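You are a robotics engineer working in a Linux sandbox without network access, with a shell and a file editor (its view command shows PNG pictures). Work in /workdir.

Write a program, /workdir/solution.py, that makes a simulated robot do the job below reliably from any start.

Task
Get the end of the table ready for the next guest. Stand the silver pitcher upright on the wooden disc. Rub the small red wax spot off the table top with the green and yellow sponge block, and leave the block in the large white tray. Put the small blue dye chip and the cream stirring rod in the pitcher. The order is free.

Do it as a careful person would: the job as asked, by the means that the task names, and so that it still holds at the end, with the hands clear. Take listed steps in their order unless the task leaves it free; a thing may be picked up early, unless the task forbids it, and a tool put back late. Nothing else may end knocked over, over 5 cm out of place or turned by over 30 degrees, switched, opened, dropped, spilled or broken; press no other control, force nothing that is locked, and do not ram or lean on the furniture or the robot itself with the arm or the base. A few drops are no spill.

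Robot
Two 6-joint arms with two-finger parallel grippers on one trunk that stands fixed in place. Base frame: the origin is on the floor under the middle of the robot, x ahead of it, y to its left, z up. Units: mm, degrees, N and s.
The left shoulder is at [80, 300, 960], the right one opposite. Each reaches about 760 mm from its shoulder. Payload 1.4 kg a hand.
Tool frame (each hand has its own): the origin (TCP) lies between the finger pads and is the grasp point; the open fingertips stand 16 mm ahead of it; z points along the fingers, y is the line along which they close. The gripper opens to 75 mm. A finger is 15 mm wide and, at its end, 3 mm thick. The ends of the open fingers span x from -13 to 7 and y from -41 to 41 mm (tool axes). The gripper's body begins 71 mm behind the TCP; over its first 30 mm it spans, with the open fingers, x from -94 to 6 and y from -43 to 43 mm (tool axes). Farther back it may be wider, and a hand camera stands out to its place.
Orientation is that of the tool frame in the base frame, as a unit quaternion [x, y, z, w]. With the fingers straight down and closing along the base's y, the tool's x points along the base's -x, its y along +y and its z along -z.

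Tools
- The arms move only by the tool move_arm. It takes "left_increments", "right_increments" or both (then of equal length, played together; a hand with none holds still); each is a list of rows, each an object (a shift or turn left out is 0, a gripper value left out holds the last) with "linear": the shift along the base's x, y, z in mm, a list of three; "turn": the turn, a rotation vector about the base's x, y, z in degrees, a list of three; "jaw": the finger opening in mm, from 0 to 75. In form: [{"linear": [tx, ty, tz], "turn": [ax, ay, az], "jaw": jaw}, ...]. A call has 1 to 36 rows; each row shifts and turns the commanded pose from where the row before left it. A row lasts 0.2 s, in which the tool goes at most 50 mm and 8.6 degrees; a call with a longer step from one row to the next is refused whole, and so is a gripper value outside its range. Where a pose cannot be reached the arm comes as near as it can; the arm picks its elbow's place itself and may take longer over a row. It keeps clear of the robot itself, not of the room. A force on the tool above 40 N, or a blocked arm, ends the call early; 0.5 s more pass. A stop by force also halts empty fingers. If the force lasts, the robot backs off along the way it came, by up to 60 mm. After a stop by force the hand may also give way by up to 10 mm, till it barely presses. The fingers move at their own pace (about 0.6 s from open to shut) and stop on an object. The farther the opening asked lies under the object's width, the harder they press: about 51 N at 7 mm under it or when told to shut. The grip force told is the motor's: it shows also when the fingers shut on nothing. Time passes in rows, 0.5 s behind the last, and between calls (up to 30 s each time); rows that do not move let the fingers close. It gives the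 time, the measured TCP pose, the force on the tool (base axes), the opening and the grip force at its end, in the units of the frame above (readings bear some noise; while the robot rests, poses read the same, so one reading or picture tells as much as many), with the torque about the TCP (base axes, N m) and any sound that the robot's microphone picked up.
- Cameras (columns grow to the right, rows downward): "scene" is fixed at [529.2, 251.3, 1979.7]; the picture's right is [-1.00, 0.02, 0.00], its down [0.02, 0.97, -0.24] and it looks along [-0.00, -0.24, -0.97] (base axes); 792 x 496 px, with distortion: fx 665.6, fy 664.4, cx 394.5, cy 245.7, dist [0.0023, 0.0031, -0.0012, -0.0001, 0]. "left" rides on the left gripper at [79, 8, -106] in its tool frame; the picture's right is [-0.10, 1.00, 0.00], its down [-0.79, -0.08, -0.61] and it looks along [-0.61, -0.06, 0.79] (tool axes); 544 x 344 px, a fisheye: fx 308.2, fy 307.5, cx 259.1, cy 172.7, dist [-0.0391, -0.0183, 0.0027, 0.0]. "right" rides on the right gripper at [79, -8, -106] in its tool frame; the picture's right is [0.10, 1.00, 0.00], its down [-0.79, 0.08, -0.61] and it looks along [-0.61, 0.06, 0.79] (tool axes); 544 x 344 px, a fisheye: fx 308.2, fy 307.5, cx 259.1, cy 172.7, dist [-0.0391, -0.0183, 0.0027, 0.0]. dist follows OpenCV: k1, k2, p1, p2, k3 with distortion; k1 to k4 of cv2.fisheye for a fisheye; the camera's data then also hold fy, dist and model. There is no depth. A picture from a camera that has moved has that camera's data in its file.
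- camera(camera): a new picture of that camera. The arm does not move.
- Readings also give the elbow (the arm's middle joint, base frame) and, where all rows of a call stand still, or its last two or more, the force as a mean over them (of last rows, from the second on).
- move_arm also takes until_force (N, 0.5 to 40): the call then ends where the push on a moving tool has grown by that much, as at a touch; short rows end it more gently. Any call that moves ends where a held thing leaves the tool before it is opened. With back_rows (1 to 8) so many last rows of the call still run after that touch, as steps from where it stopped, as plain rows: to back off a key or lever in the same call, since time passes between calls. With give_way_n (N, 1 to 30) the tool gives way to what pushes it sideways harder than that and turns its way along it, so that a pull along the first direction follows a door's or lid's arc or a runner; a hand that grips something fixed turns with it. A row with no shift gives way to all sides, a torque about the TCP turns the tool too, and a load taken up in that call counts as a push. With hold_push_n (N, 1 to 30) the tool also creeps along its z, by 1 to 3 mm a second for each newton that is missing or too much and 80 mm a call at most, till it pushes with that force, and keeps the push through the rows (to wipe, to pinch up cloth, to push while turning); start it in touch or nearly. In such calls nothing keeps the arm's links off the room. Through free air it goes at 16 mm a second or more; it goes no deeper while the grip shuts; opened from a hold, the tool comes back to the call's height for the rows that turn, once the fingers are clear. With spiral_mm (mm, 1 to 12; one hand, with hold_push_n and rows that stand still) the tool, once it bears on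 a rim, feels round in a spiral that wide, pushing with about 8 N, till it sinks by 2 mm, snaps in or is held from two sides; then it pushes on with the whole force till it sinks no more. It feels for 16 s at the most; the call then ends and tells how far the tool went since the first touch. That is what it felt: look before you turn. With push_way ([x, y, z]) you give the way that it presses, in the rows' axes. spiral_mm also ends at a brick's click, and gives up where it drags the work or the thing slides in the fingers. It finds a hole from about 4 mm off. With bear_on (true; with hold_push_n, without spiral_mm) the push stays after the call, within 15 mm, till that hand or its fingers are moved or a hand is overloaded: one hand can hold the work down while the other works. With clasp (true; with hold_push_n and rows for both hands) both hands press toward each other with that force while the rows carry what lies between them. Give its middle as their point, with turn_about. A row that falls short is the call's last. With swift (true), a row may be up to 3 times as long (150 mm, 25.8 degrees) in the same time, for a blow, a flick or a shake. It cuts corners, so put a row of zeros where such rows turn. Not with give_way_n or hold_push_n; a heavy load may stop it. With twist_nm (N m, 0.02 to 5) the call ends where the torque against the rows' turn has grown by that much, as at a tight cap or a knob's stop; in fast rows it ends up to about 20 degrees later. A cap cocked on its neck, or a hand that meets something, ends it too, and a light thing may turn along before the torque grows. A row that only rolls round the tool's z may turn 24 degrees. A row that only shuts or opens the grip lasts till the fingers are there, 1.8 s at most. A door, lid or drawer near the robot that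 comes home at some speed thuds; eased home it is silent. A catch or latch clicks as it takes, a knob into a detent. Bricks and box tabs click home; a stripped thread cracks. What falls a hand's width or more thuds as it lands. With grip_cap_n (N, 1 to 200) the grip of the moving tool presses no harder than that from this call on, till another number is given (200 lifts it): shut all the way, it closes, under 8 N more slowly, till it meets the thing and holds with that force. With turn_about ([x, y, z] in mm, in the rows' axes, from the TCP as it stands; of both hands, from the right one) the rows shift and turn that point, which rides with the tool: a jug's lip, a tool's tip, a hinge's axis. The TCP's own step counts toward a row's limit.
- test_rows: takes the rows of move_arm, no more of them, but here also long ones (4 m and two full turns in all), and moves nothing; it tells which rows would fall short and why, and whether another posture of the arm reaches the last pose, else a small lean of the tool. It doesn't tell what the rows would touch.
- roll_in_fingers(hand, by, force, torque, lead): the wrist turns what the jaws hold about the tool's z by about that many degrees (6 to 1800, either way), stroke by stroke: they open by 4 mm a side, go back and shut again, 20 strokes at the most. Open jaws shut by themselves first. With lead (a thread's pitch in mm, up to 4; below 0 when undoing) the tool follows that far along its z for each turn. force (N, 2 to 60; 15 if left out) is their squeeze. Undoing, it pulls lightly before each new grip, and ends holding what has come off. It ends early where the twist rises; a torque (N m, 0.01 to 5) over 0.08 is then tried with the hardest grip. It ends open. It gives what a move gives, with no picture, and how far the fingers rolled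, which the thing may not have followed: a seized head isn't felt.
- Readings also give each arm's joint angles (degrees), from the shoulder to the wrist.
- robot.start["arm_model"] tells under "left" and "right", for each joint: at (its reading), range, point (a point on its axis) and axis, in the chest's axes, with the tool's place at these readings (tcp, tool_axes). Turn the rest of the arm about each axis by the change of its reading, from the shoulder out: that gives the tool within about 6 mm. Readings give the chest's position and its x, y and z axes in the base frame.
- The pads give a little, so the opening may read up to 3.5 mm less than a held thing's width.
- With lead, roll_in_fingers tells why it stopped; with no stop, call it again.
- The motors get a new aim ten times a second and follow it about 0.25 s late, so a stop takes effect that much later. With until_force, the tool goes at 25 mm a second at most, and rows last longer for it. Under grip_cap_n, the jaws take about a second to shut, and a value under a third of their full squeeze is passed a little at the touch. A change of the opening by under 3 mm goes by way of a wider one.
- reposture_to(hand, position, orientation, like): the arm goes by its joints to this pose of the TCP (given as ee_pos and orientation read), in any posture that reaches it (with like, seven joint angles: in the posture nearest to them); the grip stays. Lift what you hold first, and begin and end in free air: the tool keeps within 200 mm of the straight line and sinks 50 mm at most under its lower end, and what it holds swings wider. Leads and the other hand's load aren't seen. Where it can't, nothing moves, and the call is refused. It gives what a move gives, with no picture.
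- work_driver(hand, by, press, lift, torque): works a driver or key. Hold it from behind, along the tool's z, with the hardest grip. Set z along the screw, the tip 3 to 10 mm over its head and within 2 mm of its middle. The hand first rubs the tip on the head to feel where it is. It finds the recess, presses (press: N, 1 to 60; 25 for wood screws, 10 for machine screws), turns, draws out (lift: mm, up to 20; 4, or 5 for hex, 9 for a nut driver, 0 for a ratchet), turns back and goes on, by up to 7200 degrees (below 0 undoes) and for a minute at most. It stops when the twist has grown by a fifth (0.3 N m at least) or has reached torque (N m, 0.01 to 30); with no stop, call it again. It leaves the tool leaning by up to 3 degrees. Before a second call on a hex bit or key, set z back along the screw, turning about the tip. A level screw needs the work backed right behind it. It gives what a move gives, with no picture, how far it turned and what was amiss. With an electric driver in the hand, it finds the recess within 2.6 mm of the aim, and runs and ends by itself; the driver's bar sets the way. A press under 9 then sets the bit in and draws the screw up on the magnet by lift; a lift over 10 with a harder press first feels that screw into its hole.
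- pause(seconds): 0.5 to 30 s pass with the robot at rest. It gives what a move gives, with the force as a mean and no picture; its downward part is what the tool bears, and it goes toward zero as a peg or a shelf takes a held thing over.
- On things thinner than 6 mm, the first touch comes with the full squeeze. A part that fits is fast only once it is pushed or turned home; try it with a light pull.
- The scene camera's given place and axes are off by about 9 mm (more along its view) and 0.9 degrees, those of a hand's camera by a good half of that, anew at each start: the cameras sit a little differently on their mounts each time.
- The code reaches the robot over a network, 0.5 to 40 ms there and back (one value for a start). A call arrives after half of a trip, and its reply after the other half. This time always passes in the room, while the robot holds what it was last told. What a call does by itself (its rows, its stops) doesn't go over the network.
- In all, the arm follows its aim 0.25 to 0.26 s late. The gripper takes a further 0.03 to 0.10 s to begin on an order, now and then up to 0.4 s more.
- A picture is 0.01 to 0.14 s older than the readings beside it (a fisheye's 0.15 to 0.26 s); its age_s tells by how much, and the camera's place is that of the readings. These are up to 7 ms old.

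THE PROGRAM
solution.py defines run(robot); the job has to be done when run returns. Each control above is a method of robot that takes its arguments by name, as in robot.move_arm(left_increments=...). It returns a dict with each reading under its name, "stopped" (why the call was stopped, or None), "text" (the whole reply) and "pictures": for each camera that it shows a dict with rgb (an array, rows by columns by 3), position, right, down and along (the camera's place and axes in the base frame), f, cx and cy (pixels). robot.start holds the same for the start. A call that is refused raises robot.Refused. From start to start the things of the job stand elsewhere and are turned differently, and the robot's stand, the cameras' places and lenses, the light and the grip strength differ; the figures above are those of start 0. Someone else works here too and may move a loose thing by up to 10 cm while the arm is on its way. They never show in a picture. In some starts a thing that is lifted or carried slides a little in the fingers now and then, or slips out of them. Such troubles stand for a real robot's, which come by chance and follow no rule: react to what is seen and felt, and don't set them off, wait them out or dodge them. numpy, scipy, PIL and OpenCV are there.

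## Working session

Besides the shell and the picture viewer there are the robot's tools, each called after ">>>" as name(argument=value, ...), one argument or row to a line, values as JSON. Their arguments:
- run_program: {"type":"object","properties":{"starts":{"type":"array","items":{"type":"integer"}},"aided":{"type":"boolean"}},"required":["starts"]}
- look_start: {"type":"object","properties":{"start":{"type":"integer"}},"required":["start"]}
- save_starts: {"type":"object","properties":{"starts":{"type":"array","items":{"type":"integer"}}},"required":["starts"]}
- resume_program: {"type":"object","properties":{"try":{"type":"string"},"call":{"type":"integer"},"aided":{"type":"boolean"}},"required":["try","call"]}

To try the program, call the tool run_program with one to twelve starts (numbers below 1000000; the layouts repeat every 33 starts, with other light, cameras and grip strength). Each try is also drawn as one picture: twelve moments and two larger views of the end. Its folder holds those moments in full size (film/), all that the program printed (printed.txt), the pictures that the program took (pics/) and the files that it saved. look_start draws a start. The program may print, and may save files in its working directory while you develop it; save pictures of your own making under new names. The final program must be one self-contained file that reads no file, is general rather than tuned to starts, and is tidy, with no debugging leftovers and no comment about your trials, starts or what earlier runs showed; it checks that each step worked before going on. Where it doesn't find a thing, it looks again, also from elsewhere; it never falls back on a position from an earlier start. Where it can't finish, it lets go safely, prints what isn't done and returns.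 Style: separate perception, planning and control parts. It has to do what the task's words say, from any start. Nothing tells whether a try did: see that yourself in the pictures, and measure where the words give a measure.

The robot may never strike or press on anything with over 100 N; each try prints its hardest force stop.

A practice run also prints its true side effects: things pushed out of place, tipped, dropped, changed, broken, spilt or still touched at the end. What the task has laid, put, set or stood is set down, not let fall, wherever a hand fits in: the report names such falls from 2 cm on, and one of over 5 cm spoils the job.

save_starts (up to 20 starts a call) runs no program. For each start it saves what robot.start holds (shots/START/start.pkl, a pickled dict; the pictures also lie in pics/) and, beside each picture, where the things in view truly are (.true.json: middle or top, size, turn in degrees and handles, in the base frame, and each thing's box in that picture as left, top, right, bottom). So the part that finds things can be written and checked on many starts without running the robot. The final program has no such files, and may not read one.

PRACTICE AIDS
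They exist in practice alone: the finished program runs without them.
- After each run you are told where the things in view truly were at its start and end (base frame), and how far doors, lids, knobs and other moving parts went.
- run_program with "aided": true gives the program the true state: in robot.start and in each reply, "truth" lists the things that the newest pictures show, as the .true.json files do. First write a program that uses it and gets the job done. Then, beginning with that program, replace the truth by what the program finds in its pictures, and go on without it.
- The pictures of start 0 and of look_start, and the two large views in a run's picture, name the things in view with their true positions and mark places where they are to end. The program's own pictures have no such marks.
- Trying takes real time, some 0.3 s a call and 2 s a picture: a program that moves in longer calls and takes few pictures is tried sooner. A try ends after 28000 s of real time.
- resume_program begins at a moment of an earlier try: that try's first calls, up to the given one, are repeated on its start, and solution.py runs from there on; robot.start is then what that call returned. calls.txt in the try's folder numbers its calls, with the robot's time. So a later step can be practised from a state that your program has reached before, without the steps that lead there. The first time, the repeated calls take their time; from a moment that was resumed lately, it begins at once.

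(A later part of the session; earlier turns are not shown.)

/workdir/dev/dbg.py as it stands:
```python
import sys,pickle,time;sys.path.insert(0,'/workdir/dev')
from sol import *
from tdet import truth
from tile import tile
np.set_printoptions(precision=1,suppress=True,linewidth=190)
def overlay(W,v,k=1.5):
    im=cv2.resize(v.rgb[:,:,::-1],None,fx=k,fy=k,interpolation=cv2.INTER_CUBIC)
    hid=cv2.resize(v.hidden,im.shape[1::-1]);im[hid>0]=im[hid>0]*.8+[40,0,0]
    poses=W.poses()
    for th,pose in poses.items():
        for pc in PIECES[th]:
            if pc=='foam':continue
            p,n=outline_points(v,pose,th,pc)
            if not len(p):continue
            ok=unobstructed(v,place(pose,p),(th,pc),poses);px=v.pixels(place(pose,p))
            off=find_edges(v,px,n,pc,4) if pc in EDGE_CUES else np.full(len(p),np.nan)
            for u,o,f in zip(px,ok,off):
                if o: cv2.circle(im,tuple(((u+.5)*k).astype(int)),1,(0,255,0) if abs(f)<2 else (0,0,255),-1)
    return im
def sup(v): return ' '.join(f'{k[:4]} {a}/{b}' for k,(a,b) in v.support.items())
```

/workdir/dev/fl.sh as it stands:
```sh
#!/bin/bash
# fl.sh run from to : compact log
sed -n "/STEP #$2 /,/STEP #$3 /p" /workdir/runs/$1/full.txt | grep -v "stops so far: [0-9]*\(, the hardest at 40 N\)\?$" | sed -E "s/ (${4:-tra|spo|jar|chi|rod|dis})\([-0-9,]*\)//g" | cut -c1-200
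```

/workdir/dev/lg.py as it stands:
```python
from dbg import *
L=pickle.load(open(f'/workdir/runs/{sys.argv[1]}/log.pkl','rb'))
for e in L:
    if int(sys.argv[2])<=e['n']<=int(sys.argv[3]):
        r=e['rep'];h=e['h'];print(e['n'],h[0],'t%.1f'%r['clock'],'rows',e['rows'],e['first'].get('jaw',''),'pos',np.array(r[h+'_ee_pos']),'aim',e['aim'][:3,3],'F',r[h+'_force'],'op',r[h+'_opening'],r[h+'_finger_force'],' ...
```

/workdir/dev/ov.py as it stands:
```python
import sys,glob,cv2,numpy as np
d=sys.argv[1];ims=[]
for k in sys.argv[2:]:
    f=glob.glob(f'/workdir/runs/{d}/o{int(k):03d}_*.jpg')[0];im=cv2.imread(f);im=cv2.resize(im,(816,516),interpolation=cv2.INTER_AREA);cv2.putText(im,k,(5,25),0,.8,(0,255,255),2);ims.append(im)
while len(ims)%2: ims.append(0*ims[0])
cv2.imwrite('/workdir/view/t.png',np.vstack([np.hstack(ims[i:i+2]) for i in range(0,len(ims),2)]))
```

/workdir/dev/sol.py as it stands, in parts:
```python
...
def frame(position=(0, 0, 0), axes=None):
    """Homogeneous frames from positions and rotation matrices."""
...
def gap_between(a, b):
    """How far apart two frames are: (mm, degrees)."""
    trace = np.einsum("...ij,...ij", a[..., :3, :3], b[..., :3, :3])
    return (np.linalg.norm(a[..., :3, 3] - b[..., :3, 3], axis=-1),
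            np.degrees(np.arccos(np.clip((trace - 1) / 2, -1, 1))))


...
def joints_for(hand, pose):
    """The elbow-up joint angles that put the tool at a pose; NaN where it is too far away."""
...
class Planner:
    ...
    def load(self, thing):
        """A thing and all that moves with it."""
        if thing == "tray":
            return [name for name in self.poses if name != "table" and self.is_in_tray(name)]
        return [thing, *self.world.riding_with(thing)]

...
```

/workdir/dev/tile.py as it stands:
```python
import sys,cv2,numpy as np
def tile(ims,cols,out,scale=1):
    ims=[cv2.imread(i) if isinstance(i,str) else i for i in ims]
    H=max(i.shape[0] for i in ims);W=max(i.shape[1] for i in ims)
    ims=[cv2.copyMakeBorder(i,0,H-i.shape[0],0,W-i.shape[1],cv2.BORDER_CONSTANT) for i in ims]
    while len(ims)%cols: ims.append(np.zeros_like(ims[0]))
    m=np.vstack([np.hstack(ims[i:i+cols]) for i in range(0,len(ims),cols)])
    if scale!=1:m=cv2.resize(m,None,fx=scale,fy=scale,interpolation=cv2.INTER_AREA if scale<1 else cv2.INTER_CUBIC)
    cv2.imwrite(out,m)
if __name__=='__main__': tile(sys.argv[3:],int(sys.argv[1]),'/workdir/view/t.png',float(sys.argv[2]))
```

View /workdir/view/t.png

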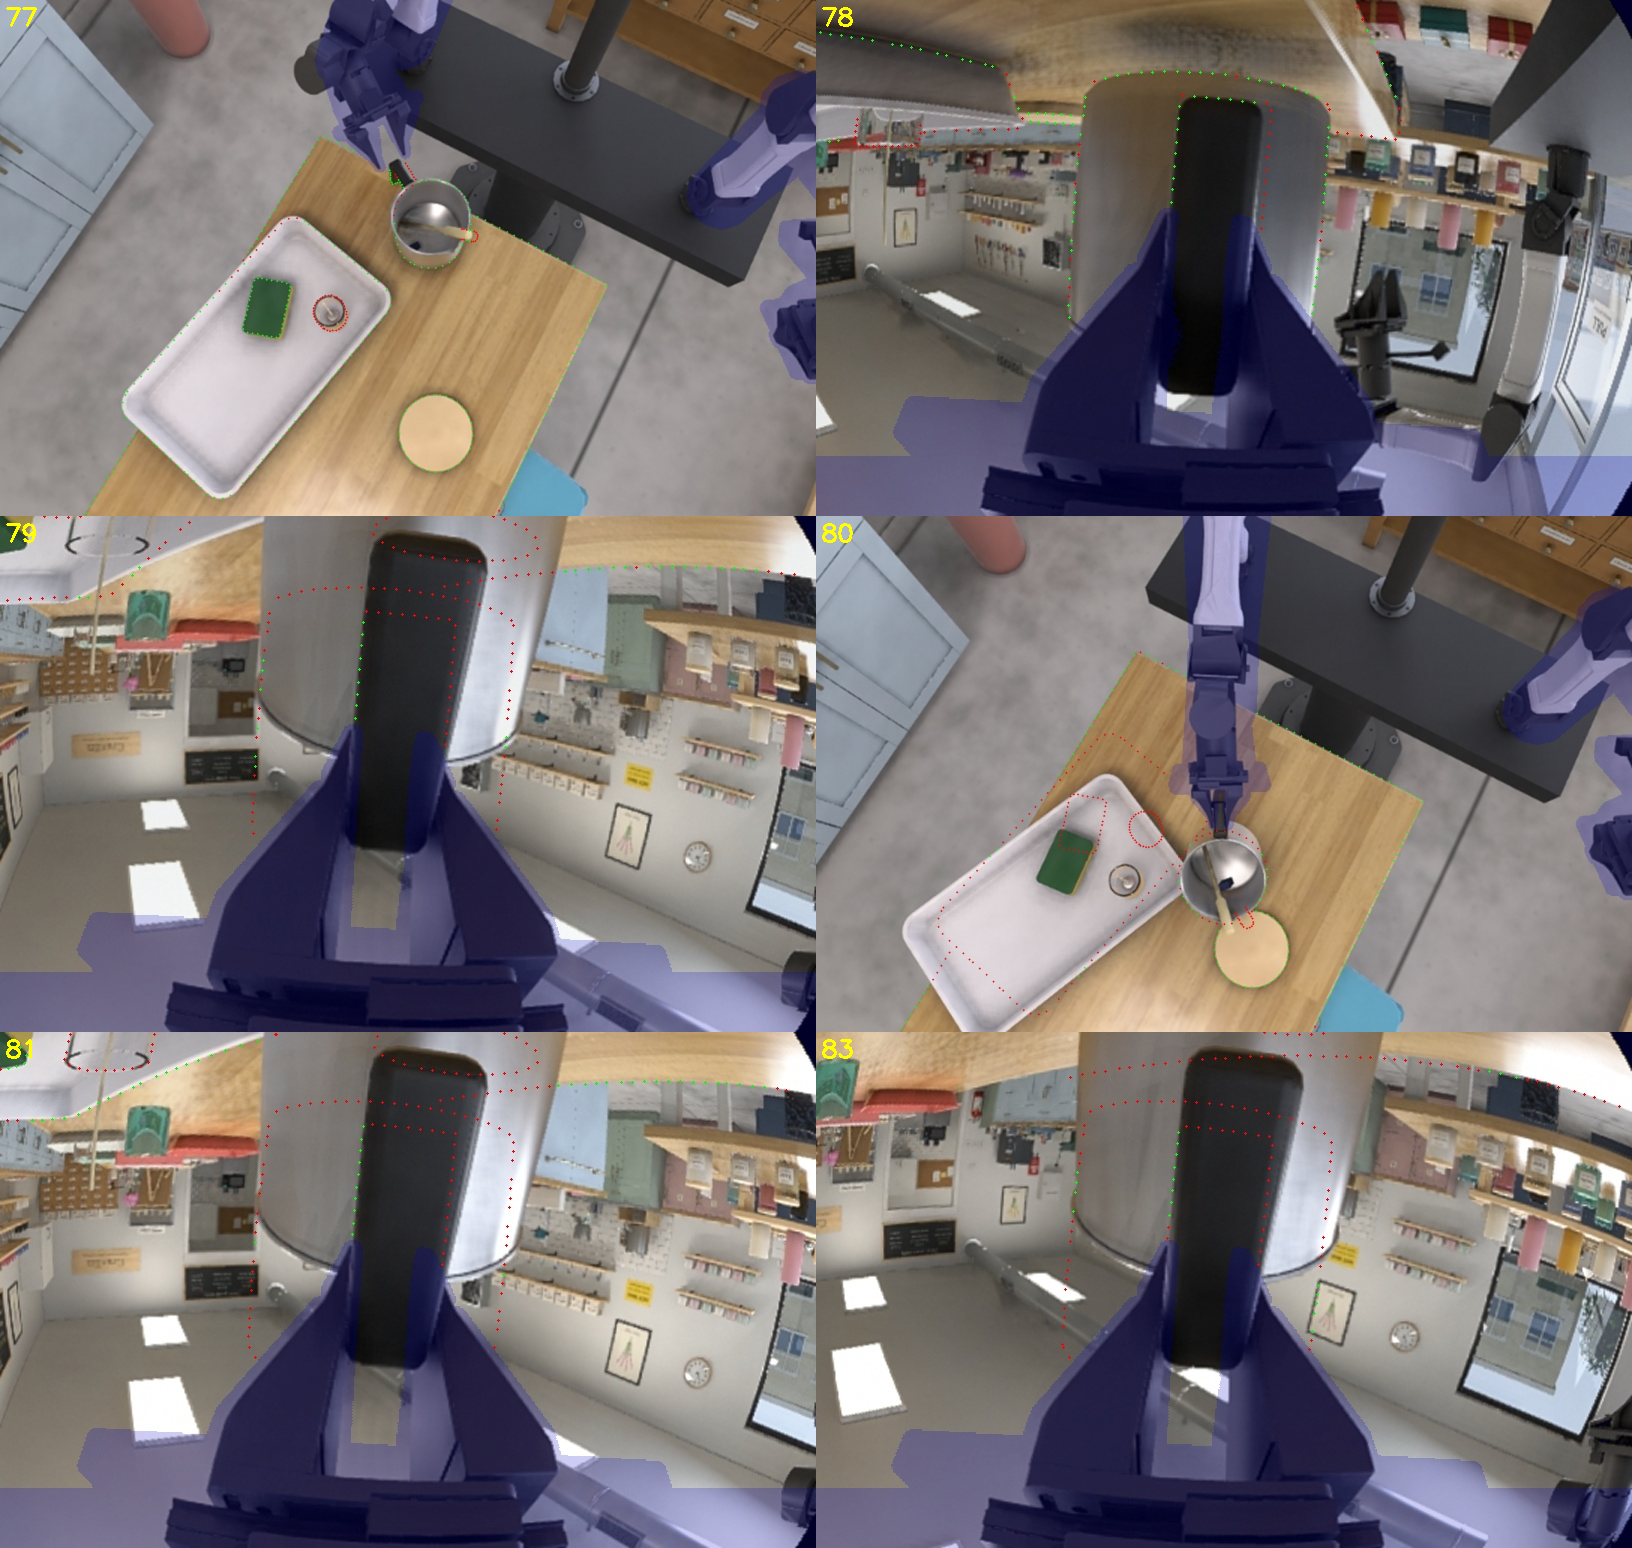

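```bash
cd /workdir; for s in 5133 10246 11272; do echo == $s; cat runs/013_start$s/printed.txt | cut -c1-170; done; cd dev; python3 lg.py 013_start5133 78 92 | cut -c1-200; python3 lg.py 013_start9220 88 96| cut -c1-200; python3 lg.py 013_start10246 64 73| cut -c1-200
```

```text
== 5133
STEP #14 t33 sponge>wax>tray 1.1 r/30
STEP #48 t111 tray>table 0.1 r/23
STEP #68 t159 pitcher>table 2.0 r/60+10
   RECOVER #84 the right arm was stopped: stopped in row 8 (right hand): the held thing left the tool; the commanded pose is now the measured one
   !! sponge moved [ 473. -371.  920.] -> [ 480. -357.  920.] before look 28
   !! work tray moved [ 534. -347.  920.] -> [ 540. -335.  920.] before look 28
   !! extra long wick moved [ 444. -254.  968.] -> [ 445. -249.  968.] before look 28
   !! votive jar moved [ 444. -254.  929.] -> [ 445. -249.  929.] before look 28
STEP #91 t218 pitcher>table 1.7 r/60+10
   RECOVER #107 the grip missed
Not done: the right arm has no free way; the chip is not in the pitcher; the rod is not in the pitcher; the pitcher is not on the disc; the tray is not back in its place.
== 10246
STEP #14 t33 sponge>wax>tray 0.4 r/20
STEP #55 t138 pitcher>table 0.3 r/48+10
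   RECOVER #69 the right arm was stopped: stopped in row 9 (right hand): the held thing left the tool; the commanded pose is now the measured one
STEP #76 t184 pitcher>table 0.3 r/48+10
STEP #114 t269 chip>pitcher 4.1 l/50
STEP #151 t348 rod>pitcher 1.9 l/38
STEP #185 t417 pitcher>disc 0.0 r/48H
   !! sponge moved [ 521. -380.  920.] -> [ 516. -386.  920.] before look 63
   !! work tray moved [ 581. -385.  920.] -> [ 576. -389.  920.] before look 63
   !! extra long wick moved [ 536. -263.  968.] -> [ 528. -268.  968.] before look 63
   !! votive jar moved [ 536. -263.  929.] -> [ 528. -268.  929.] before look 63
The job is done. t=495 cpu 146
== 11272
STEP #14 t32 sponge>wax>table 0.4 r/20
STEP #50 t108 pitcher>table 0.4 r/48+10
STEP #77 t168 sponge>tray 1.9 r/45
STEP #106 t229 pitcher>table 0.0 l/62H
   RECOVER #118 the left arm was stopped: stopped in row 8 (left hand): the arm was blocked; the commanded pose is now the measured one
STEP #127 t297 chip>pitcher 1.4 r/45
STEP #160 t382 pitcher>disc 0.0 r/62H
STEP #192 t443 rod>pitcher 0.8 l/38
   RECOVER #230 a pose is out of the left arm's reach
   !! pouring pitcher moved [659.  91. 970.] -> [669.  80. 970.] before look 67
STEP #235 t540 pitcher>disc 0.0 l/48H
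   RECOVER #245 the left arm was stopped: stopped in row 3 (left hand): the force on the tool passed its limit at 40 N (the readings are from after the stop); the command
   !! pouring pitcher moved [669.  80. 970.] -> [689.  82. 970.] before look 72
STEP #249 t571 pitcher>disc 0.1 r/68H
   NOTICED disc ([], True) look 81 pit(-16,6,-5)tilt 1/1 dis(-14,6,-1) tra(-12,13,1) rod(-17,8,-5) spo(-11,11,-0) jar(-12,16,0)
   RECOVER #269 the disc does not show in its place
STEP #282 t631 pitcher>disc 0.0 r/62H
The job is done. t=687 cpu 198
78 r t186.9 rows 4  pos [ 568.1 -382.4 1018.1] aim [ 567.6 -380.6 1026.3] F [-0.8, -0.1, -1.5] op 46.2 0.2 lean 60.6 
79 r t188.7 rows 6  pos [ 580.2 -366.7 1008.8] aim [ 578.5 -365.9 1014.3] F [5.0, -4.3, 1.9] op 46.2 0.0 lean 60.9 
80 r t190.2 rows 4  pos [ 580.5 -367.  1009.6] aim [ 579.3 -366.3 1013.2] F [-0.2, -1.2, 0.6] op 4.8 52.0 lean 61.0 
81 r t193.2 rows 12  pos [ 568.  -365.9 1074. ] aim [ 569.  -365.3 1095.9] F [5.4, -3.3, 0.2] op 4.2 52.0 lean 66.6 
82 r t194.5 rows 4  pos [ 563.4 -366.6 1070.1] aim [ 568.1 -368.9 1084.4] F [-2.5, 2.0, -3.7] op 4.2 52.4 lean 66.1 
84 r t199.9 rows 28  pos [ 588.8 -310.9 1158.5] aim [ 595.7  -58.9 1048.2] F [-7.3, 3.9, -6.8] op 0.0 39.6 lean 74.2 stopped in row 8 (right hand): the held thing left the tool; the commanded pose is 
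85 r t201.6 rows 6  pos [ 584.2 -309.8 1138.3] aim [ 586.6 -310.4 1162.2] F [0.3, -0.1, 1.1] op 0.0 40.3 lean 71.1 
86 r t203.7 rows 6  pos [ 579.5 -309.5 1113.8] aim [ 582.4 -309.4 1142.4] F [-4.1, 1.7, -1.2] op 46.0 0.0 lean 67.7 
87 r t205.0 rows 4  pos [ 579.6 -309.6 1113.9] aim [ 582.4 -309.4 1142.4] F [-3.6, 1.8, -1.4] op 46.0 0.0 lean 67.7 
88 r t208.0 rows 12  pos [ 545.2 -336.7 1098.6] aim [ 543.3 -336.5 1139. ] F [2.7, 0.0, -1.1] op 46.0 0.1 lean 63.9 
89 r t211.8 rows 16  pos [ 299.5 -451.  1073.5] aim [ 297.4 -449.5 1107.3] F [1.9, -0.3, 1.5] op 46.0 0.0 lean 25.2 
91 r t217.8 rows 4  pos [ 298.6 -451.  1079.9] aim [ 300.5 -449.4 1113.9] F [-2.8, 1.1, -3.3] op 46.0 0.1 lean 23.8 
92 r t227.2 rows 7  pos [ 294.6 -446.2 1060.9] aim [ 296.4 -446.  1091.7] F [1.7, -0.3, 2.8] op 46.0 0.1 lean 21.2 
88 r t199.7 rows 4  pos [ 533.4 -426.4  978.3] aim [ 535.1 -428.1  978.1] F [-4.4, 0.6, -0.9] op 45.6 0.1 lean 61.2 
89 r t201.4 rows 6  pos [ 548.5 -434.8  967.7] aim [ 553.4 -439.   968.4] F [-3.6, 1.1, 0.3] op 45.6 0.0 lean 61.2 
90 r t202.8 rows 4  pos [ 549.7 -437.   966.6] aim [ 554.  -440.7  968.3] F [-3.7, 2.0, -0.2] op 45.6 0.0 lean 61.1 
91 r t204.3 rows 4  pos [ 550.  -436.2  966.6] aim [ 551.  -439.4  968.6] F [-1.2, 0.1, 0.1] op 20.4 54.6 lean 61.1 
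92 r t207.4 rows 13  pos [ 566.9 -442.9 1064.2] aim [ 564.8 -445.1 1074.5] F [0.9, 0.0, 0.7] op 0.0 42.1 lean 68.8 stopped in row 13 (right hand): the held thing left the tool; the commanded pose is n
93 r t209.5 rows 8  pos [ 559.  -440.3 1032.3] aim [ 568.  -445.7 1067. ] F [-0.5, 0.3, 1.0] op 0.0 41.3 lean 62.8 
94 r t212.1 rows 8  pos [ 551.3 -437.1 1002.3] aim [ 559.8 -442.4 1034.8] F [0.0, 1.2, 1.1] op 45.5 0.0 lean 57.1 
95 r t213.4 rows 4  pos [ 551.3 -437.1 1002.1] aim [ 559.8 -442.4 1034.8] F [-0.1, 0.3, 2.4] op 45.5 0.1 lean 57.1 
96 r t216.6 rows 13  pos [ 510.9 -414.2  985.1] aim [ 516.8 -418.1 1027.4] F [4.7, -1.5, 1.0] op 45.5 0.2 lean 49.9 
64 r t158.7 rows 6  pos [ 639.1 -410.7 1006.3] aim [ 640.4 -410.  1002.5] F [-6.9, 1.7, -2.3] op 46.3 0.1 lean 46.8 
65 r t160.1 rows 4  pos [ 635.3 -410.7  997.4] aim [ 634.1 -410.3 1005.8] F [6.1, -2.2, 1.3] op 46.3 0.0 lean 45.7 
66 r t161.4 rows 4  pos [ 634.5 -410.7 1000.6] aim [ 634.  -411.2 1010.7] F [1.9, 0.0, -0.5] op 46.3 0.1 lean 46.2 
67 r t162.8 rows 4  pos [ 635.4 -412.1 1004. ] aim [ 634.9 -412.5 1014.4] F [4.6, 0.2, 0.1] op 46.3 0.0 lean 46.7 
68 r t164.5 rows 4  pos [ 635.1 -411.2 1003.6] aim [ 635.1 -411.9 1009.3] F [0.5, -0.8, 0.4] op 5.1 53.8 lean 46.6 
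69 r t166.9 rows 13  pos [ 632.4 -414.1 1077.4] aim [ 626.5 -416.3 1108.1] F [-7.1, 2.1, -4.4] op 0.0 41.0 lean 58.3 stopped in row 9 (right hand): the held thing left the tool; the commanded pose is 
70 r t168.8 rows 7  pos [ 626.4 -411.5 1053. ] aim [ 631.3 -414.3 1082.5] F [-5.1, 2.3, -0.9] op 0.0 40.9 lean 53.9 
71 r t171.0 rows 7  pos [ 619.7 -408.7 1025.7] aim [ 625.4 -411.6 1058.7] F [-5.9, 1.9, -2.1] op 45.5 0.1 lean 49.2 
72 r t172.3 rows 4  pos [ 619.7 -408.7 1025.7] aim [ 625.4 -411.6 1058.7] F [-5.4, 1.5, -2.5] op 45.5 0.1 lean 49.2 
73 r t175.1 rows 11  pos [ 613.5 -404.5 1040.1] aim [ 618.8 -407.7 1073. ] F [-7.0, 2.3, -3.5] op 45.5 0.2 lean 44.2 
```

```bash
cd /workdir; bash dev/fl.sh 013_start11272 106 127 | cut -c1-330; cd dev; python3 lg.py 013_start11272 106 126 | cut -c1-170; python3 - <<'E'
from dbg import *
L=pickle.load(open('/workdir/runs/013_start11272/log.pkl','rb'))
for e in L:
    if 114<=e['n']<=121: print(e['n'],e['rep']['left_joint angles'],e['wanted'],e['rep']['text'][-300:] if e['n']==118 else '')
E
python3 ov.py 013_start11272 33 34 35 36
```

```text
STEP #106 t229 pitcher>table 0.0 l/62H
  33 #109 t260 left tabl 16/17 tray 18/31 disc 11/11 chip 25/31 pitc 70/81 spon 12/12 | pit(-10,5,-0)
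  34 #110 t260 scene tabl 75/77 tray 89/89 disc 38/38 chip 22/22 rod 50/56 pitc 52/63 spon 36/36 | pit(-10,5,-0)
  35 #112 t264 left tabl 9/23 tray 17/30 disc 2/3 chip 17/32 pitc 65/85 spon 4/6 | pit(-11,5,-0)
  36 #113 t264 scene tabl 74/76 tray 89/89 disc 38/38 chip 22/22 rod 50/56 pitc 48/60 spon 36/36 | pit(-11,5,-0)
     grip err [-1.9 -0.1  0.2] 0.3 force [-0.9  0.8  1.4]
   #118 NOTE stopped in row 8 (left hand): the arm was blocked; the commanded pose is now the measured one stops so far: 1 / stopped in row 8 (left hand): the arm was blocked; the commanded pose is no
With the pitcher: the left arm was stopped: stopped in row 8 (left hand): the arm was blocked; the commanded pose is now the measured one.
   RECOVER #118 the left arm was stopped: stopped in row 8 (left hand): the arm was blocked; the commanded pose is now the measured one
   #119 NOTE stopped in row 5 (left hand): the arm was blocked; the commanded pose is now the measured one stops so far: 2 / stopped in row 5 (left hand): the arm was blocked; the commanded pose is no
In setting the pitcher down: the left arm was stopped: stopped in row 5 (left hand): the arm was blocked; the commanded pose is now the measured one.
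   #120 NOTE stopped in row 4 (left hand): the arm was blocked; the commanded pose is now the measured one stops so far: 3 / stopped in row 4 (left hand): the arm was blocked; the commanded pose is no
In lowering the pitcher: the left arm was stopped: stopped in row 4 (left hand): the arm was blocked; the commanded pose is now the measured one.
  37 #126 t293 scene tabl 75/79 tray 89/89 disc 38/38 chip 22/22 rod 51/56 spon 36/36 pitc 54/64 | pit(-9,7,-0)
   after: pit(-9,7,-0) inside set() wax 0 
STEP #127 t297 chip>pitcher 1.4 r/45
107 l t254.8 rows 4  pos [ 300.4  452.3 1100.2] aim [ 299.3  451.1 1100.7] F [0.5, 2.2, 1.1] op 46.1 0.0 lean 24.7 
108 l t260.1 rows 23  pos [ 313.7 -160.1 1069.9] aim [ 314.2 -163.9 1071.2] F [-2.1, 7.0, -1.7] op 46.1 0.1 lean 69.8 
111 l t263.8 rows 5  pos [ 341.3 -184.2 1034.5] aim [ 344.2 -187.3 1033.9] F [-2.4, 4.3, -0.9] op 46.1 0.0 lean 70.4 
114 l t267.7 rows 7  pos [ 358.7 -196.5 1024.4] aim [ 361.9 -198.9 1022.6] F [-2.8, 4.6, -1.5] op 46.1 0.0 lean 70.4 
115 l t269.6 rows 7  pos [ 374.3 -210.4 1015.4] aim [ 378.3 -211.3 1012.1] F [-2.9, 3.8, -0.1] op 46.1 0.0 lean 70.8 
116 l t271.0 rows 4  pos [ 375.8 -209.2 1012.6] aim [ 377.2 -208.1 1004.2] F [-0.9, 0.8, 1.4] op 46.1 0.2 lean 70.4 
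117 l t272.7 rows 5  pos [ 375.6 -209.8 1013.6] aim [ 376.9 -208.5 1011.9] F [-0.5, -2.3, 1.0] op 19.6 59.6 lean 70.6 
118 l t275.4 rows 8  pos [ 371.1 -202.8 1031.6] aim [ 375.9 -209.9 1084.4] F [-0.4, 0.1, -0.7] op 19.6 60.3 lean 70.6 stopped in row 8 (left hand): the arm was blocked; t
119 l t277.4 rows 5  pos [ 367.3 -196.7 1021.9] aim [ 376.9 -207.9 1095.1] F [-0.2, -0.2, -1.4] op 19.6 59.9 lean 67.0 stopped in row 5 (left hand): the arm was blocked; 
120 l t279.3 rows 4  pos [ 366.8 -196.  1022.4] aim [ 374.  -204.3 1073.7] F [-0.1, -0.3, -0.1] op 19.6 60.7 lean 66.4 stopped in row 4 (left hand): the arm was blocked; 
121 l t281.4 rows 8  pos [ 364.5 -194.8 1012.6] aim [ 367.2 -195.4 1020.7] F [-1.6, 2.8, 1.8] op 19.6 60.0 lean 64.8 
122 l t283.1 rows 5  pos [ 360.  -188.6  987. ] aim [ 365.3 -194.5 1011.5] F [-0.4, 0.2, 2.8] op 45.7 0.0 lean 60.3 
123 l t284.4 rows 4  pos [ 360.  -188.6  986.9] aim [ 365.3 -194.5 1011.5] F [0.4, -0.4, 1.8] op 45.7 0.2 lean 60.3 
124 l t287.4 rows 12  pos [ 326.3 -157.4  970.5] aim [ 329.6 -163.2 1011. ] F [2.9, -4.7, -0.2] op 45.7 0.1 lean 53.3 
125 l t292.8 rows 23  pos [ 295.7  463.  1070.5] aim [ 303.3  454.  1106.6] F [-1.7, -1.7, -2.6] op 45.7 0.2 lean 21.7 
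114 [64.4, 24.6, 0.0, 91.0, -4.4, 112.4, 12.2] [ 64.3  24.8  91.1  -4.5 112.3  11.8] 
115 [63.5, 29.2, 0.0, 86.6, -5.2, 111.5, 11.0] [ 63.3  29.3  86.8  -5.  111.5  11.2] 
116 [63.2, 29.3, 0.0, 86.7, -5.0, 111.3, 11.3] [ 63.3  29.3  86.8  -5.  111.5  11.2] 
117 [63.3, 29.3, 0.0, 86.7, -5.1, 111.4, 11.1] [ 63.2  29.3  86.7  -5.  111.3  11.3] 
118 [63.5, 26.8, 0.0, 86.2, -2.1, 112.0, 11.3] [ 63.5  26.4  86.3  -2.5 111.8  11.3] ow: [56.1, -294.7, 1222.7]
left joints allow a turn about the tool's z of: [130.0, -100.0]
chest position: [-0.1, -0.3, 960.1]
chest axes: [[1.0, 0.0, 0.0], [0.0, 1.0, 0.0], [0.0, 0.0, 1.0]]
stops so far: 1
stopped in row 8 (left hand): the arm was blocked; the commanded pose is now the measured one
119 [63.5, 27.0, 0.0, 85.1, 2.7, 111.6, 11.6] [ 63.5  26.2  83.7   1.  112.   11.3] 
120 [63.5, 27.0, 0.0, 84.6, 3.9, 111.5, 11.6] [ 63.5  26.8  84.2   3.8 111.6  11.6] 
121 [63.5, 27.5, 0.0, 84.8, 4.7, 111.1, 11.9] [ 63.5  27.   84.6   3.9 111.5  11.6] 
```

View /workdir/view/t.png

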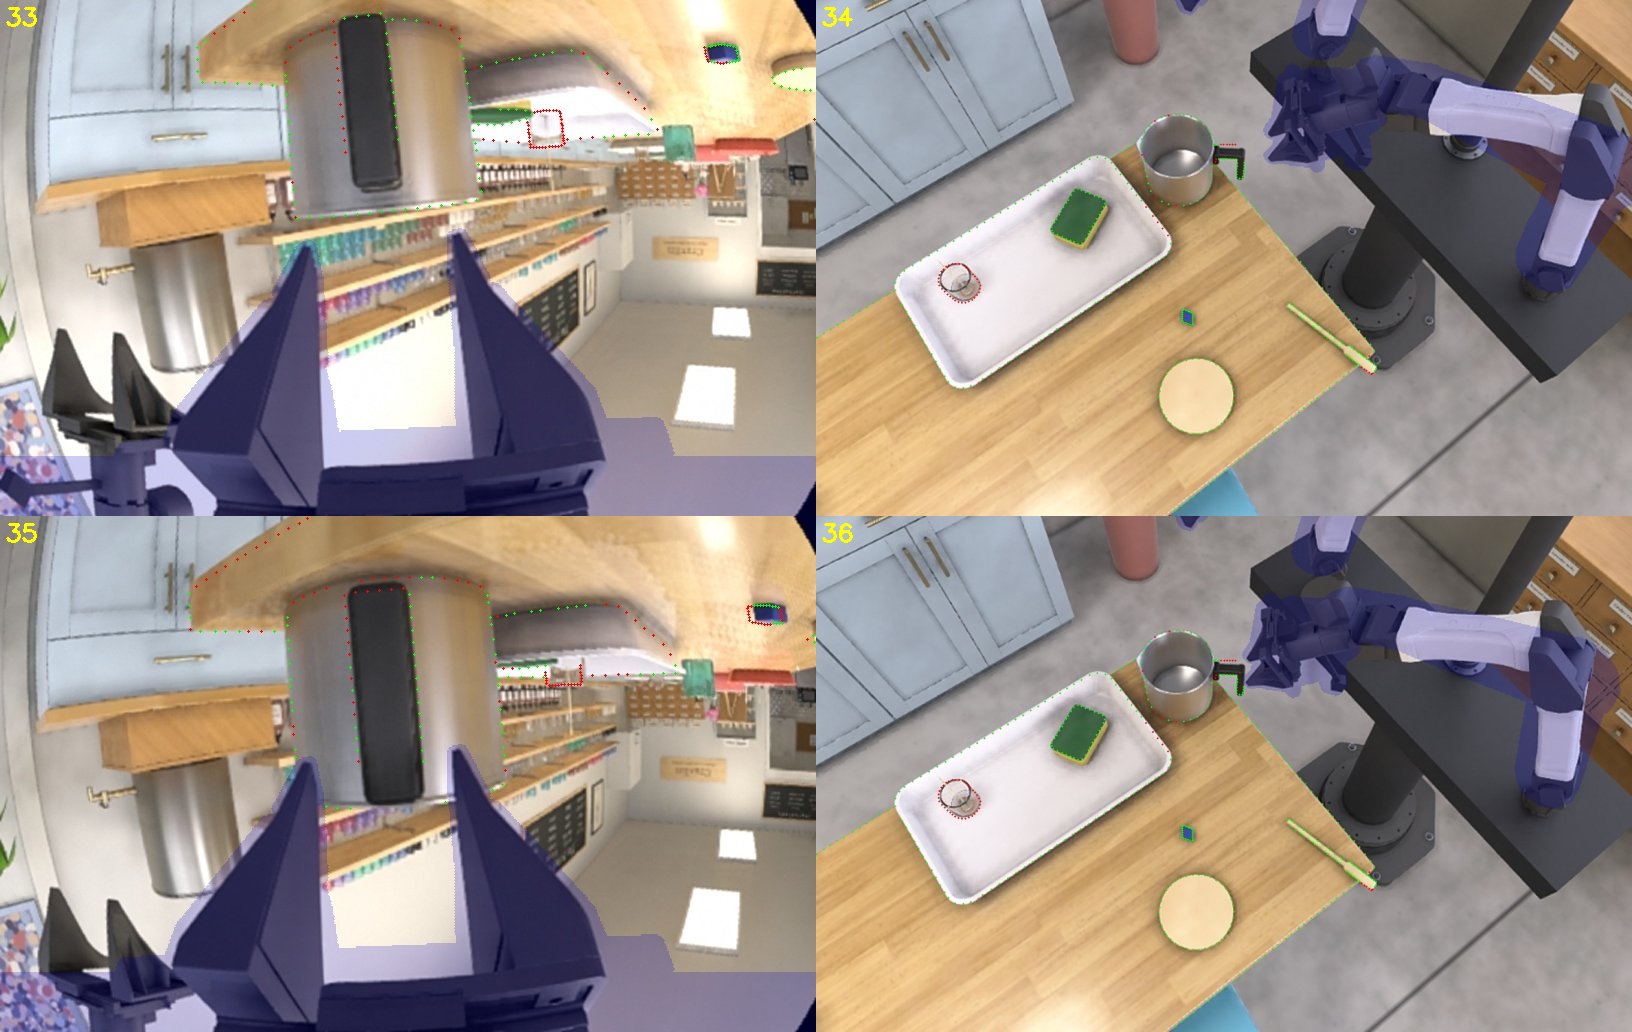

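```bash
cd /workdir/dev; python3 - <<'E'
from dbg import *
import glob
o=[]
for f in sorted(glob.glob('/workdir/runs/01[0-3]*/log.pkl')):
    L=pickle.load(open(f,'rb'));bad=set()
    for e in L:
        r=e['rep'];h=e['h']
        if r['stopped']:
            if 'held thing' not in r['stopped']: print(f[14:-8],e['n'],r['stopped'][:70],e['held'],e['rows'])
            bad.add(h)
        if h in bad: continue
        T=frame(r[h+'_ee_pos'],Rotation.from_quat(r[h+'_orientation']).as_matrix())
        s,a=gap_between(T,e['aim']);q=np.delete(r[h+'_joint angles'],2)
        o.append((round(float(s),1),round(float(a),1),f[14:-8],e['n'],e['held'],(joints_for(h,e['aim'])-q).round(1),q))
o.sort(key=lambda x:-x[0])
for x in o[:8]: print(x)
o.sort(key=lambda x:-x[1])
for x in o[:5]: print(x)
L=pickle.load(open('/workdir/runs/013_start11272/log.pkl','rb'))
for e in L:
    if 117<=e['n']<=121: print(e['n'],joints_for('left',e['aim']),e['rep']['left_joint angles'],e['trim'],e['lt'],e['lever'],e['rep']['right_ee_pos'],e['rep']['left_elbow'])
E
grep -n -i "block\|118" ../runs/013_start11272/calls.txt | head -5 | cut -c1-400
```

```text
013_start11272 118 stopped in row 8 (left hand): the arm was blocked; the commanded pose  pitcher 8
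013_start11272 119 stopped in row 5 (left hand): the arm was blocked; the commanded pose  pitcher 5
013_start11272 120 stopped in row 4 (left hand): the arm was blocked; the commanded pose  pitcher 4
013_start11272 245 stopped in row 3 (left hand): the force on the tool passed its limit a None 15
013_start9220 136 stopped in row 5 (right hand): the force on the tool passed its limit  None 26
(158.3, 41.3, '010_start3', 74, 'rod', array([ 16.4,   2.1,  18.8, -38.3,  -1.2, -28.5]), array([43.6, 11.3, 58.7, 55.6, 96.8,  2.9]))
(46.8, 6.2, '013_start11272', 270, 'pitcher', array([-0.3, -2.4, -1.4, -2.3, -1. , -0.1]), array([27.7, 42.4, 60.7,  7. , 75.4, -8.4]))
(46.6, 6.7, '012_start4', 153, 'pitcher', array([ 0.1, -2.4, -0.7, -3.5, -0.4, -0.3]), array([ 18.3,  48.8,  51.9,  10.9,  79.8, -10.3]))
(44.9, 6.8, '013_start6166', 242, 'pitcher', array([0.4, 2.3, 1. , 3.4, 0.5, 0.1]), array([26.3, 32.8, 73.7,  1.7, 74.2, -9.1]))
(42.8, 6.4, '013_start11272', 184, 'pitcher', array([ 0.2, -2.7, -0.2, -3.6,  0.5,  0.3]), array([ 37.9,  47.4,  55.7,  15.7, 107. ,   5.7]))
(42.0, 6.0, '013_start11272', 186, 'pitcher', array([ 0.2, -2.7, -0.1, -2.9,  0.2,  0.6]), array([ 38. ,  47.2,  55.3,  16. , 106.5,   5.8]))
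(41.7, 5.9, '013_start11272', 261, 'pitcher', array([-0.1, -3.1,  0.8, -3.3,  0.6,  0.4]), array([ 38.5,  50.7,  49.3,  12.4, 115.7,   8.4]))
(41.3, 6.0, '013_start11272', 185, 'pitcher', array([ 0.2, -2.7, -0.1, -3.1,  0.5,  0.5]), array([ 37.9,  47.3,  55.4,  16. , 106.5,   5.8]))
(158.3, 41.3, '010_start3', 74, 'rod', array([ 16.4,   2.1,  18.8, -38.3,  -1.2, -28.5]), array([43.6, 11.3, 58.7, 55.6, 96.8,  2.9]))
(44.9, 6.8, '013_start6166', 242, 'pitcher', array([0.4, 2.3, 1. , 3.4, 0.5, 0.1]), array([26.3, 32.8, 73.7,  1.7, 74.2, -9.1]))
(46.6, 6.7, '012_start4', 153, 'pitcher', array([ 0.1, -2.4, -0.7, -3.5, -0.4, -0.3]), array([ 18.3,  48.8,  51.9,  10.9,  79.8, -10.3]))
(42.8, 6.4, '013_start11272', 184, 'pitcher', array([ 0.2, -2.7, -0.2, -3.6,  0.5,  0.3]), array([ 37.9,  47.4,  55.7,  15.7, 107. ,   5.7]))
(39.7, 6.3, '012_start4', 154, 'pitcher', array([ 0.1, -2.2,  0.3, -4.3, -0.4,  0.1]), array([ 18.2,  48.6,  55. ,   7.6,  79.6, -10. ]))
117 [ 63.2  29.5  86.7  -5.1 111.6  11. ] [63.3, 29.3, 0.0, 86.7, -5.1, 111.4, 11.1] [-0.   0.2  0.  -0.1  0.3 -0.3] None [0. 0. 0.] [297.8, -448.1, 1098.9] [125.9, 167.2, 1190.7]
118 [ 63.7  24.6  84.7  -7.1 113.   11.3] [63.5, 26.8, 0.0, 86.2, -2.1, 112.0, 11.3] [-0.   0.2  0.  -0.1  0.3 -0.3] [0. 0. 0. 0. 0. 0.] [-26.9   0.3  93.8] [298.0, -447.9, 1098.9] [120.8, 173.3, 1197.1]
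119 [ 63.5  24.4  82.1  -3.5 112.9  11. ] [63.5, 27.0, 0.0, 85.1, 2.7, 111.6, 11.6] [-0.   0.2  0.  -0.1  0.3 -0.3] [0. 0. 0. 0. 0. 0.] [-26.9   0.3  93.8] [298.1, -447.8, 1098.9] [121.1, 173.2, 1192.7]
120 [ 63.5  25.   82.6  -0.6 112.5  11.3] [63.5, 27.0, 0.0, 84.6, 3.9, 111.5, 11.6] [-0.   0.2  0.  -0.1  0.3 -0.3] [0. 0. 0. 0. 0. 0.] [-26.9   0.3  93.8] [298.0, -447.8, 1098.9] [123.4, 175.3, 1193.0]
121 [ 63.5  27.2  84.6   3.8 111.8  11.3] [63.5, 27.5, 0.0, 84.8, 4.7, 111.1, 11.9] [-0.   0.2  0.  -0.1  0.3 -0.3] None [-26.9   0.3  93.8] [298.0, -447.8, 1098.9] [120.9, 172.4, 1193.0]
118:118 275.4 s move_arm
```

```bash
cd /workdir; for s in 1030 2060 8190 3084; do echo == $s; grep -B2 "NOTICED" runs/013_start$s/full.txt | grep -v "^--" | grep -v held | cut -c1-130 | head -9; done
```

```text
== 1030
  24 #75 t172 scene tabl 95/96 tray 77/77 disc 3/3 chip 21/21 rod 21/38 spon 16/18 pitc 34/42 | pit(-7,-3,-3)tilt 1/2 dis(-12,-4,-
   NOTICED disc ([], True) look 24 pit(-7,-3,-3)tilt 1/2 dis(-12,-4,-0) tra(-18,-1,0) chi(-10,-1,0) rod(-8,2,0) spo(-10,-0,-0) jar
  28 #91 t238 left tabl 19/19 tray 47/61 disc 33/33 chip 35/35 spon 20/20 | pit(-12,3,-0) dis(-9,-0,-0) tra(-17,0,0) chi(-9,-1,0) 
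  29 #92 t238 scene tabl 96/96 tray 77/77 disc 21/21 rod 7/24 spon 28/30 pitc 43/62 | pit(-12,2,-0) dis(-8,-0,-0) tra(-17,0,0) chi
   NOTICED chip (['rod'], False) look 29 pit(-12,2,-0) dis(-8,-0,-0) tra(-17,0,0) chi(-9,-1,0) rod(-64,-228,-0) spo(-9,-0,-0) jar(
  49 #147 t377 scene tabl 87/88 tray 77/77 disc 7/7 spon 34/35 rod 14/31 pitc 33/35 | pit(-7,-4,-1)tilt 2/2 dis(-8,-2,-0) tra(-16,
   NOTICED disc ([], True) look 49 pit(-7,-4,-1)tilt 2/2 dis(-8,-2,-0) tra(-16,-1,0) rod(-64,-230,0) spo(-9,-2,-0) jar(-12,-3,0)
== 2060
  40 #123 t303 left tabl 20/20 disc 7/7 chip 0/32 rod 4/5 pitc 38/50 | pit(-8,-2,-0) dis(-8,-4,-0) tra(-11,-2,0) chi(36,-41,0) rod
  41 #124 t303 scene tabl 98/98 disc 28/38 rod 10/10 tray 50/66 spon 37/37 pitc 40/50 | pit(-8,-2,-0) dis(-8,-4,-0) tra(-11,-2,0) 
   NOTICED chip (['chip'], False) look 41 pit(-8,-2,-0) dis(-8,-4,-0) tra(-11,-2,0) chi(-8,-2,0) rod(-7,0,-0) spo(-10,-1,0) jar(-7
  50 #146 t352 scene tabl 106/106 disc 26/38 rod 3/19 tray 50/62 spon 37/37 pitc 10/14 | pit(-8,-2,-0) dis(-8,-4,-1) tra(-11,-2,0)
   NOTICED pitcher (['rod'], False) look 50 pit(-8,-2,-0) dis(-8,-4,-1) tra(-11,-2,0) chi(-10,-2,-1) rod(84,-134,63) spo(-10,-0,-0
  76 #216 t490 scene tabl 107/108 disc 6/9 tray 53/59 spon 37/37 rod 4/15 pitc 32/36 | pit(-9,-4,-5)tilt 1/1 dis(-10,-4,-1) tra(-1
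   NOTICED disc ([], True) look 76 pit(-9,-4,-5)tilt 1/1 dis(-10,-4,-1) tra(-10,-1,1) rod(-7,-2,-5) spo(-10,-0,-0) jar(-8,-1,0)
== 8190
  36 #115 t275 right tabl 34/39 tray 9/9 pitc 32/40 disc 11/11 chip 34/36 rod 8/27 spon 46/51 | pit(-1,-0,-0) dis(2,-2,-0) tra(-0,
  37 #116 t275 scene tabl 102/105 tray 51/77 pitc 44/55 disc 36/36 chip 19/21 rod 9/26 | pit(-1,-0,-0) dis(2,-2,-0) tra(-0,2,0) ch
   NOTICED sponge (['rod'], False) look 37 pit(-1,-0,-0) dis(2,-2,-0) tra(-0,2,0) chi(3,-0,0) rod(-67,-410,0) spo(1,1,0)
== 3084
  43 #136 t346 left tabl 28/28 disc 15/18 chip 38/38 pitc 22/34 tray 32/45 spon 16/16 | pit(-5,-2,-0) dis(-6,-3,-1) tra(-9,-2,0) c
  44 #137 t346 scene tabl 100/102 disc 18/38 rod 0/15 pitc 38/49 tray 72/76 spon 34/34 | pit(-5,-2,-0) dis(-6,-3,-1) tra(-9,-2,0) 
   NOTICED chip (['rod'], False) look 44 pit(-5,-2,-0) dis(-6,-3,-1) tra(-9,-2,0) chi(-5,-1,0) rod(36,-192,63) spo(-11,1,-0) jar(-
  46 #144 t371 left tabl 28/28 disc 14/17 chip 38/38 pitc 20/34 tray 31/44 spon 16/16 | pit(-5,-2,-0) dis(-6,-3,-1) tra(-9,-2,0) c
  47 #145 t371 scene tabl 100/102 disc 19/38 pitc 37/49 tray 72/76 spon 34/34 rod 0/15 | pit(-5,-2,-0) dis(-6,-3,-1) tra(-9,-2,0) 
   NOTICED chip (['rod'], False) look 47 pit(-5,-2,-0) dis(-6,-3,-1) tra(-9,-2,0) chi(-6,-1,0) rod(36,-192,63) spo(-11,1,-0) jar(-
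  49 #152 t398 left tabl 28/28 disc 14/17 chip 39/39 pitc 20/33 tray 31/44 spon 16/16 | pit(-6,-2,-0) dis(-6,-3,-1) tra(-9,-2,0) c
  50 #153 t398 scene tabl 100/102 disc 19/38 pitc 37/49 tray 73/76 spon 34/34 rod 0/15 | pit(-5,-2,-0) dis(-6,-3,-1) tra(-9,-2,0) 
   NOTICED chip (['rod'], False) look 50 pit(-5,-2,-0) dis(-6,-3,-1) tra(-9,-2,0) chi(-6,-1,0) rod(36,-192,63) spo(-11,1,-0) jar(-
```

```bash
cd /workdir/dev; cat > ovs.py <<'E'
import sys,glob,cv2,numpy as np
ims=[]
for a in sys.argv[1:]:
    d,k=a.split(':')
    f=glob.glob(f'/workdir/runs/{d}/o{int(k):03d}_*.jpg')[0];im=cv2.imread(f);im=cv2.resize(im,(816,516),interpolation=cv2.INTER_AREA);cv2.putText(im,a,(5,25),0,.7,(0,255,255),2);ims.append(im)
while len(ims)%2: ims.append(0*ims[0])
cv2.imwrite('/workdir/view/t.png',np.vstack([np.hstack(ims[i:i+2]) for i in range(0,len(ims),2)]))
E
python3 ovs.py 013_start1030:29 013_start2060:50 013_start8190:37 013_start3084:44
```

```text
(no output)
```

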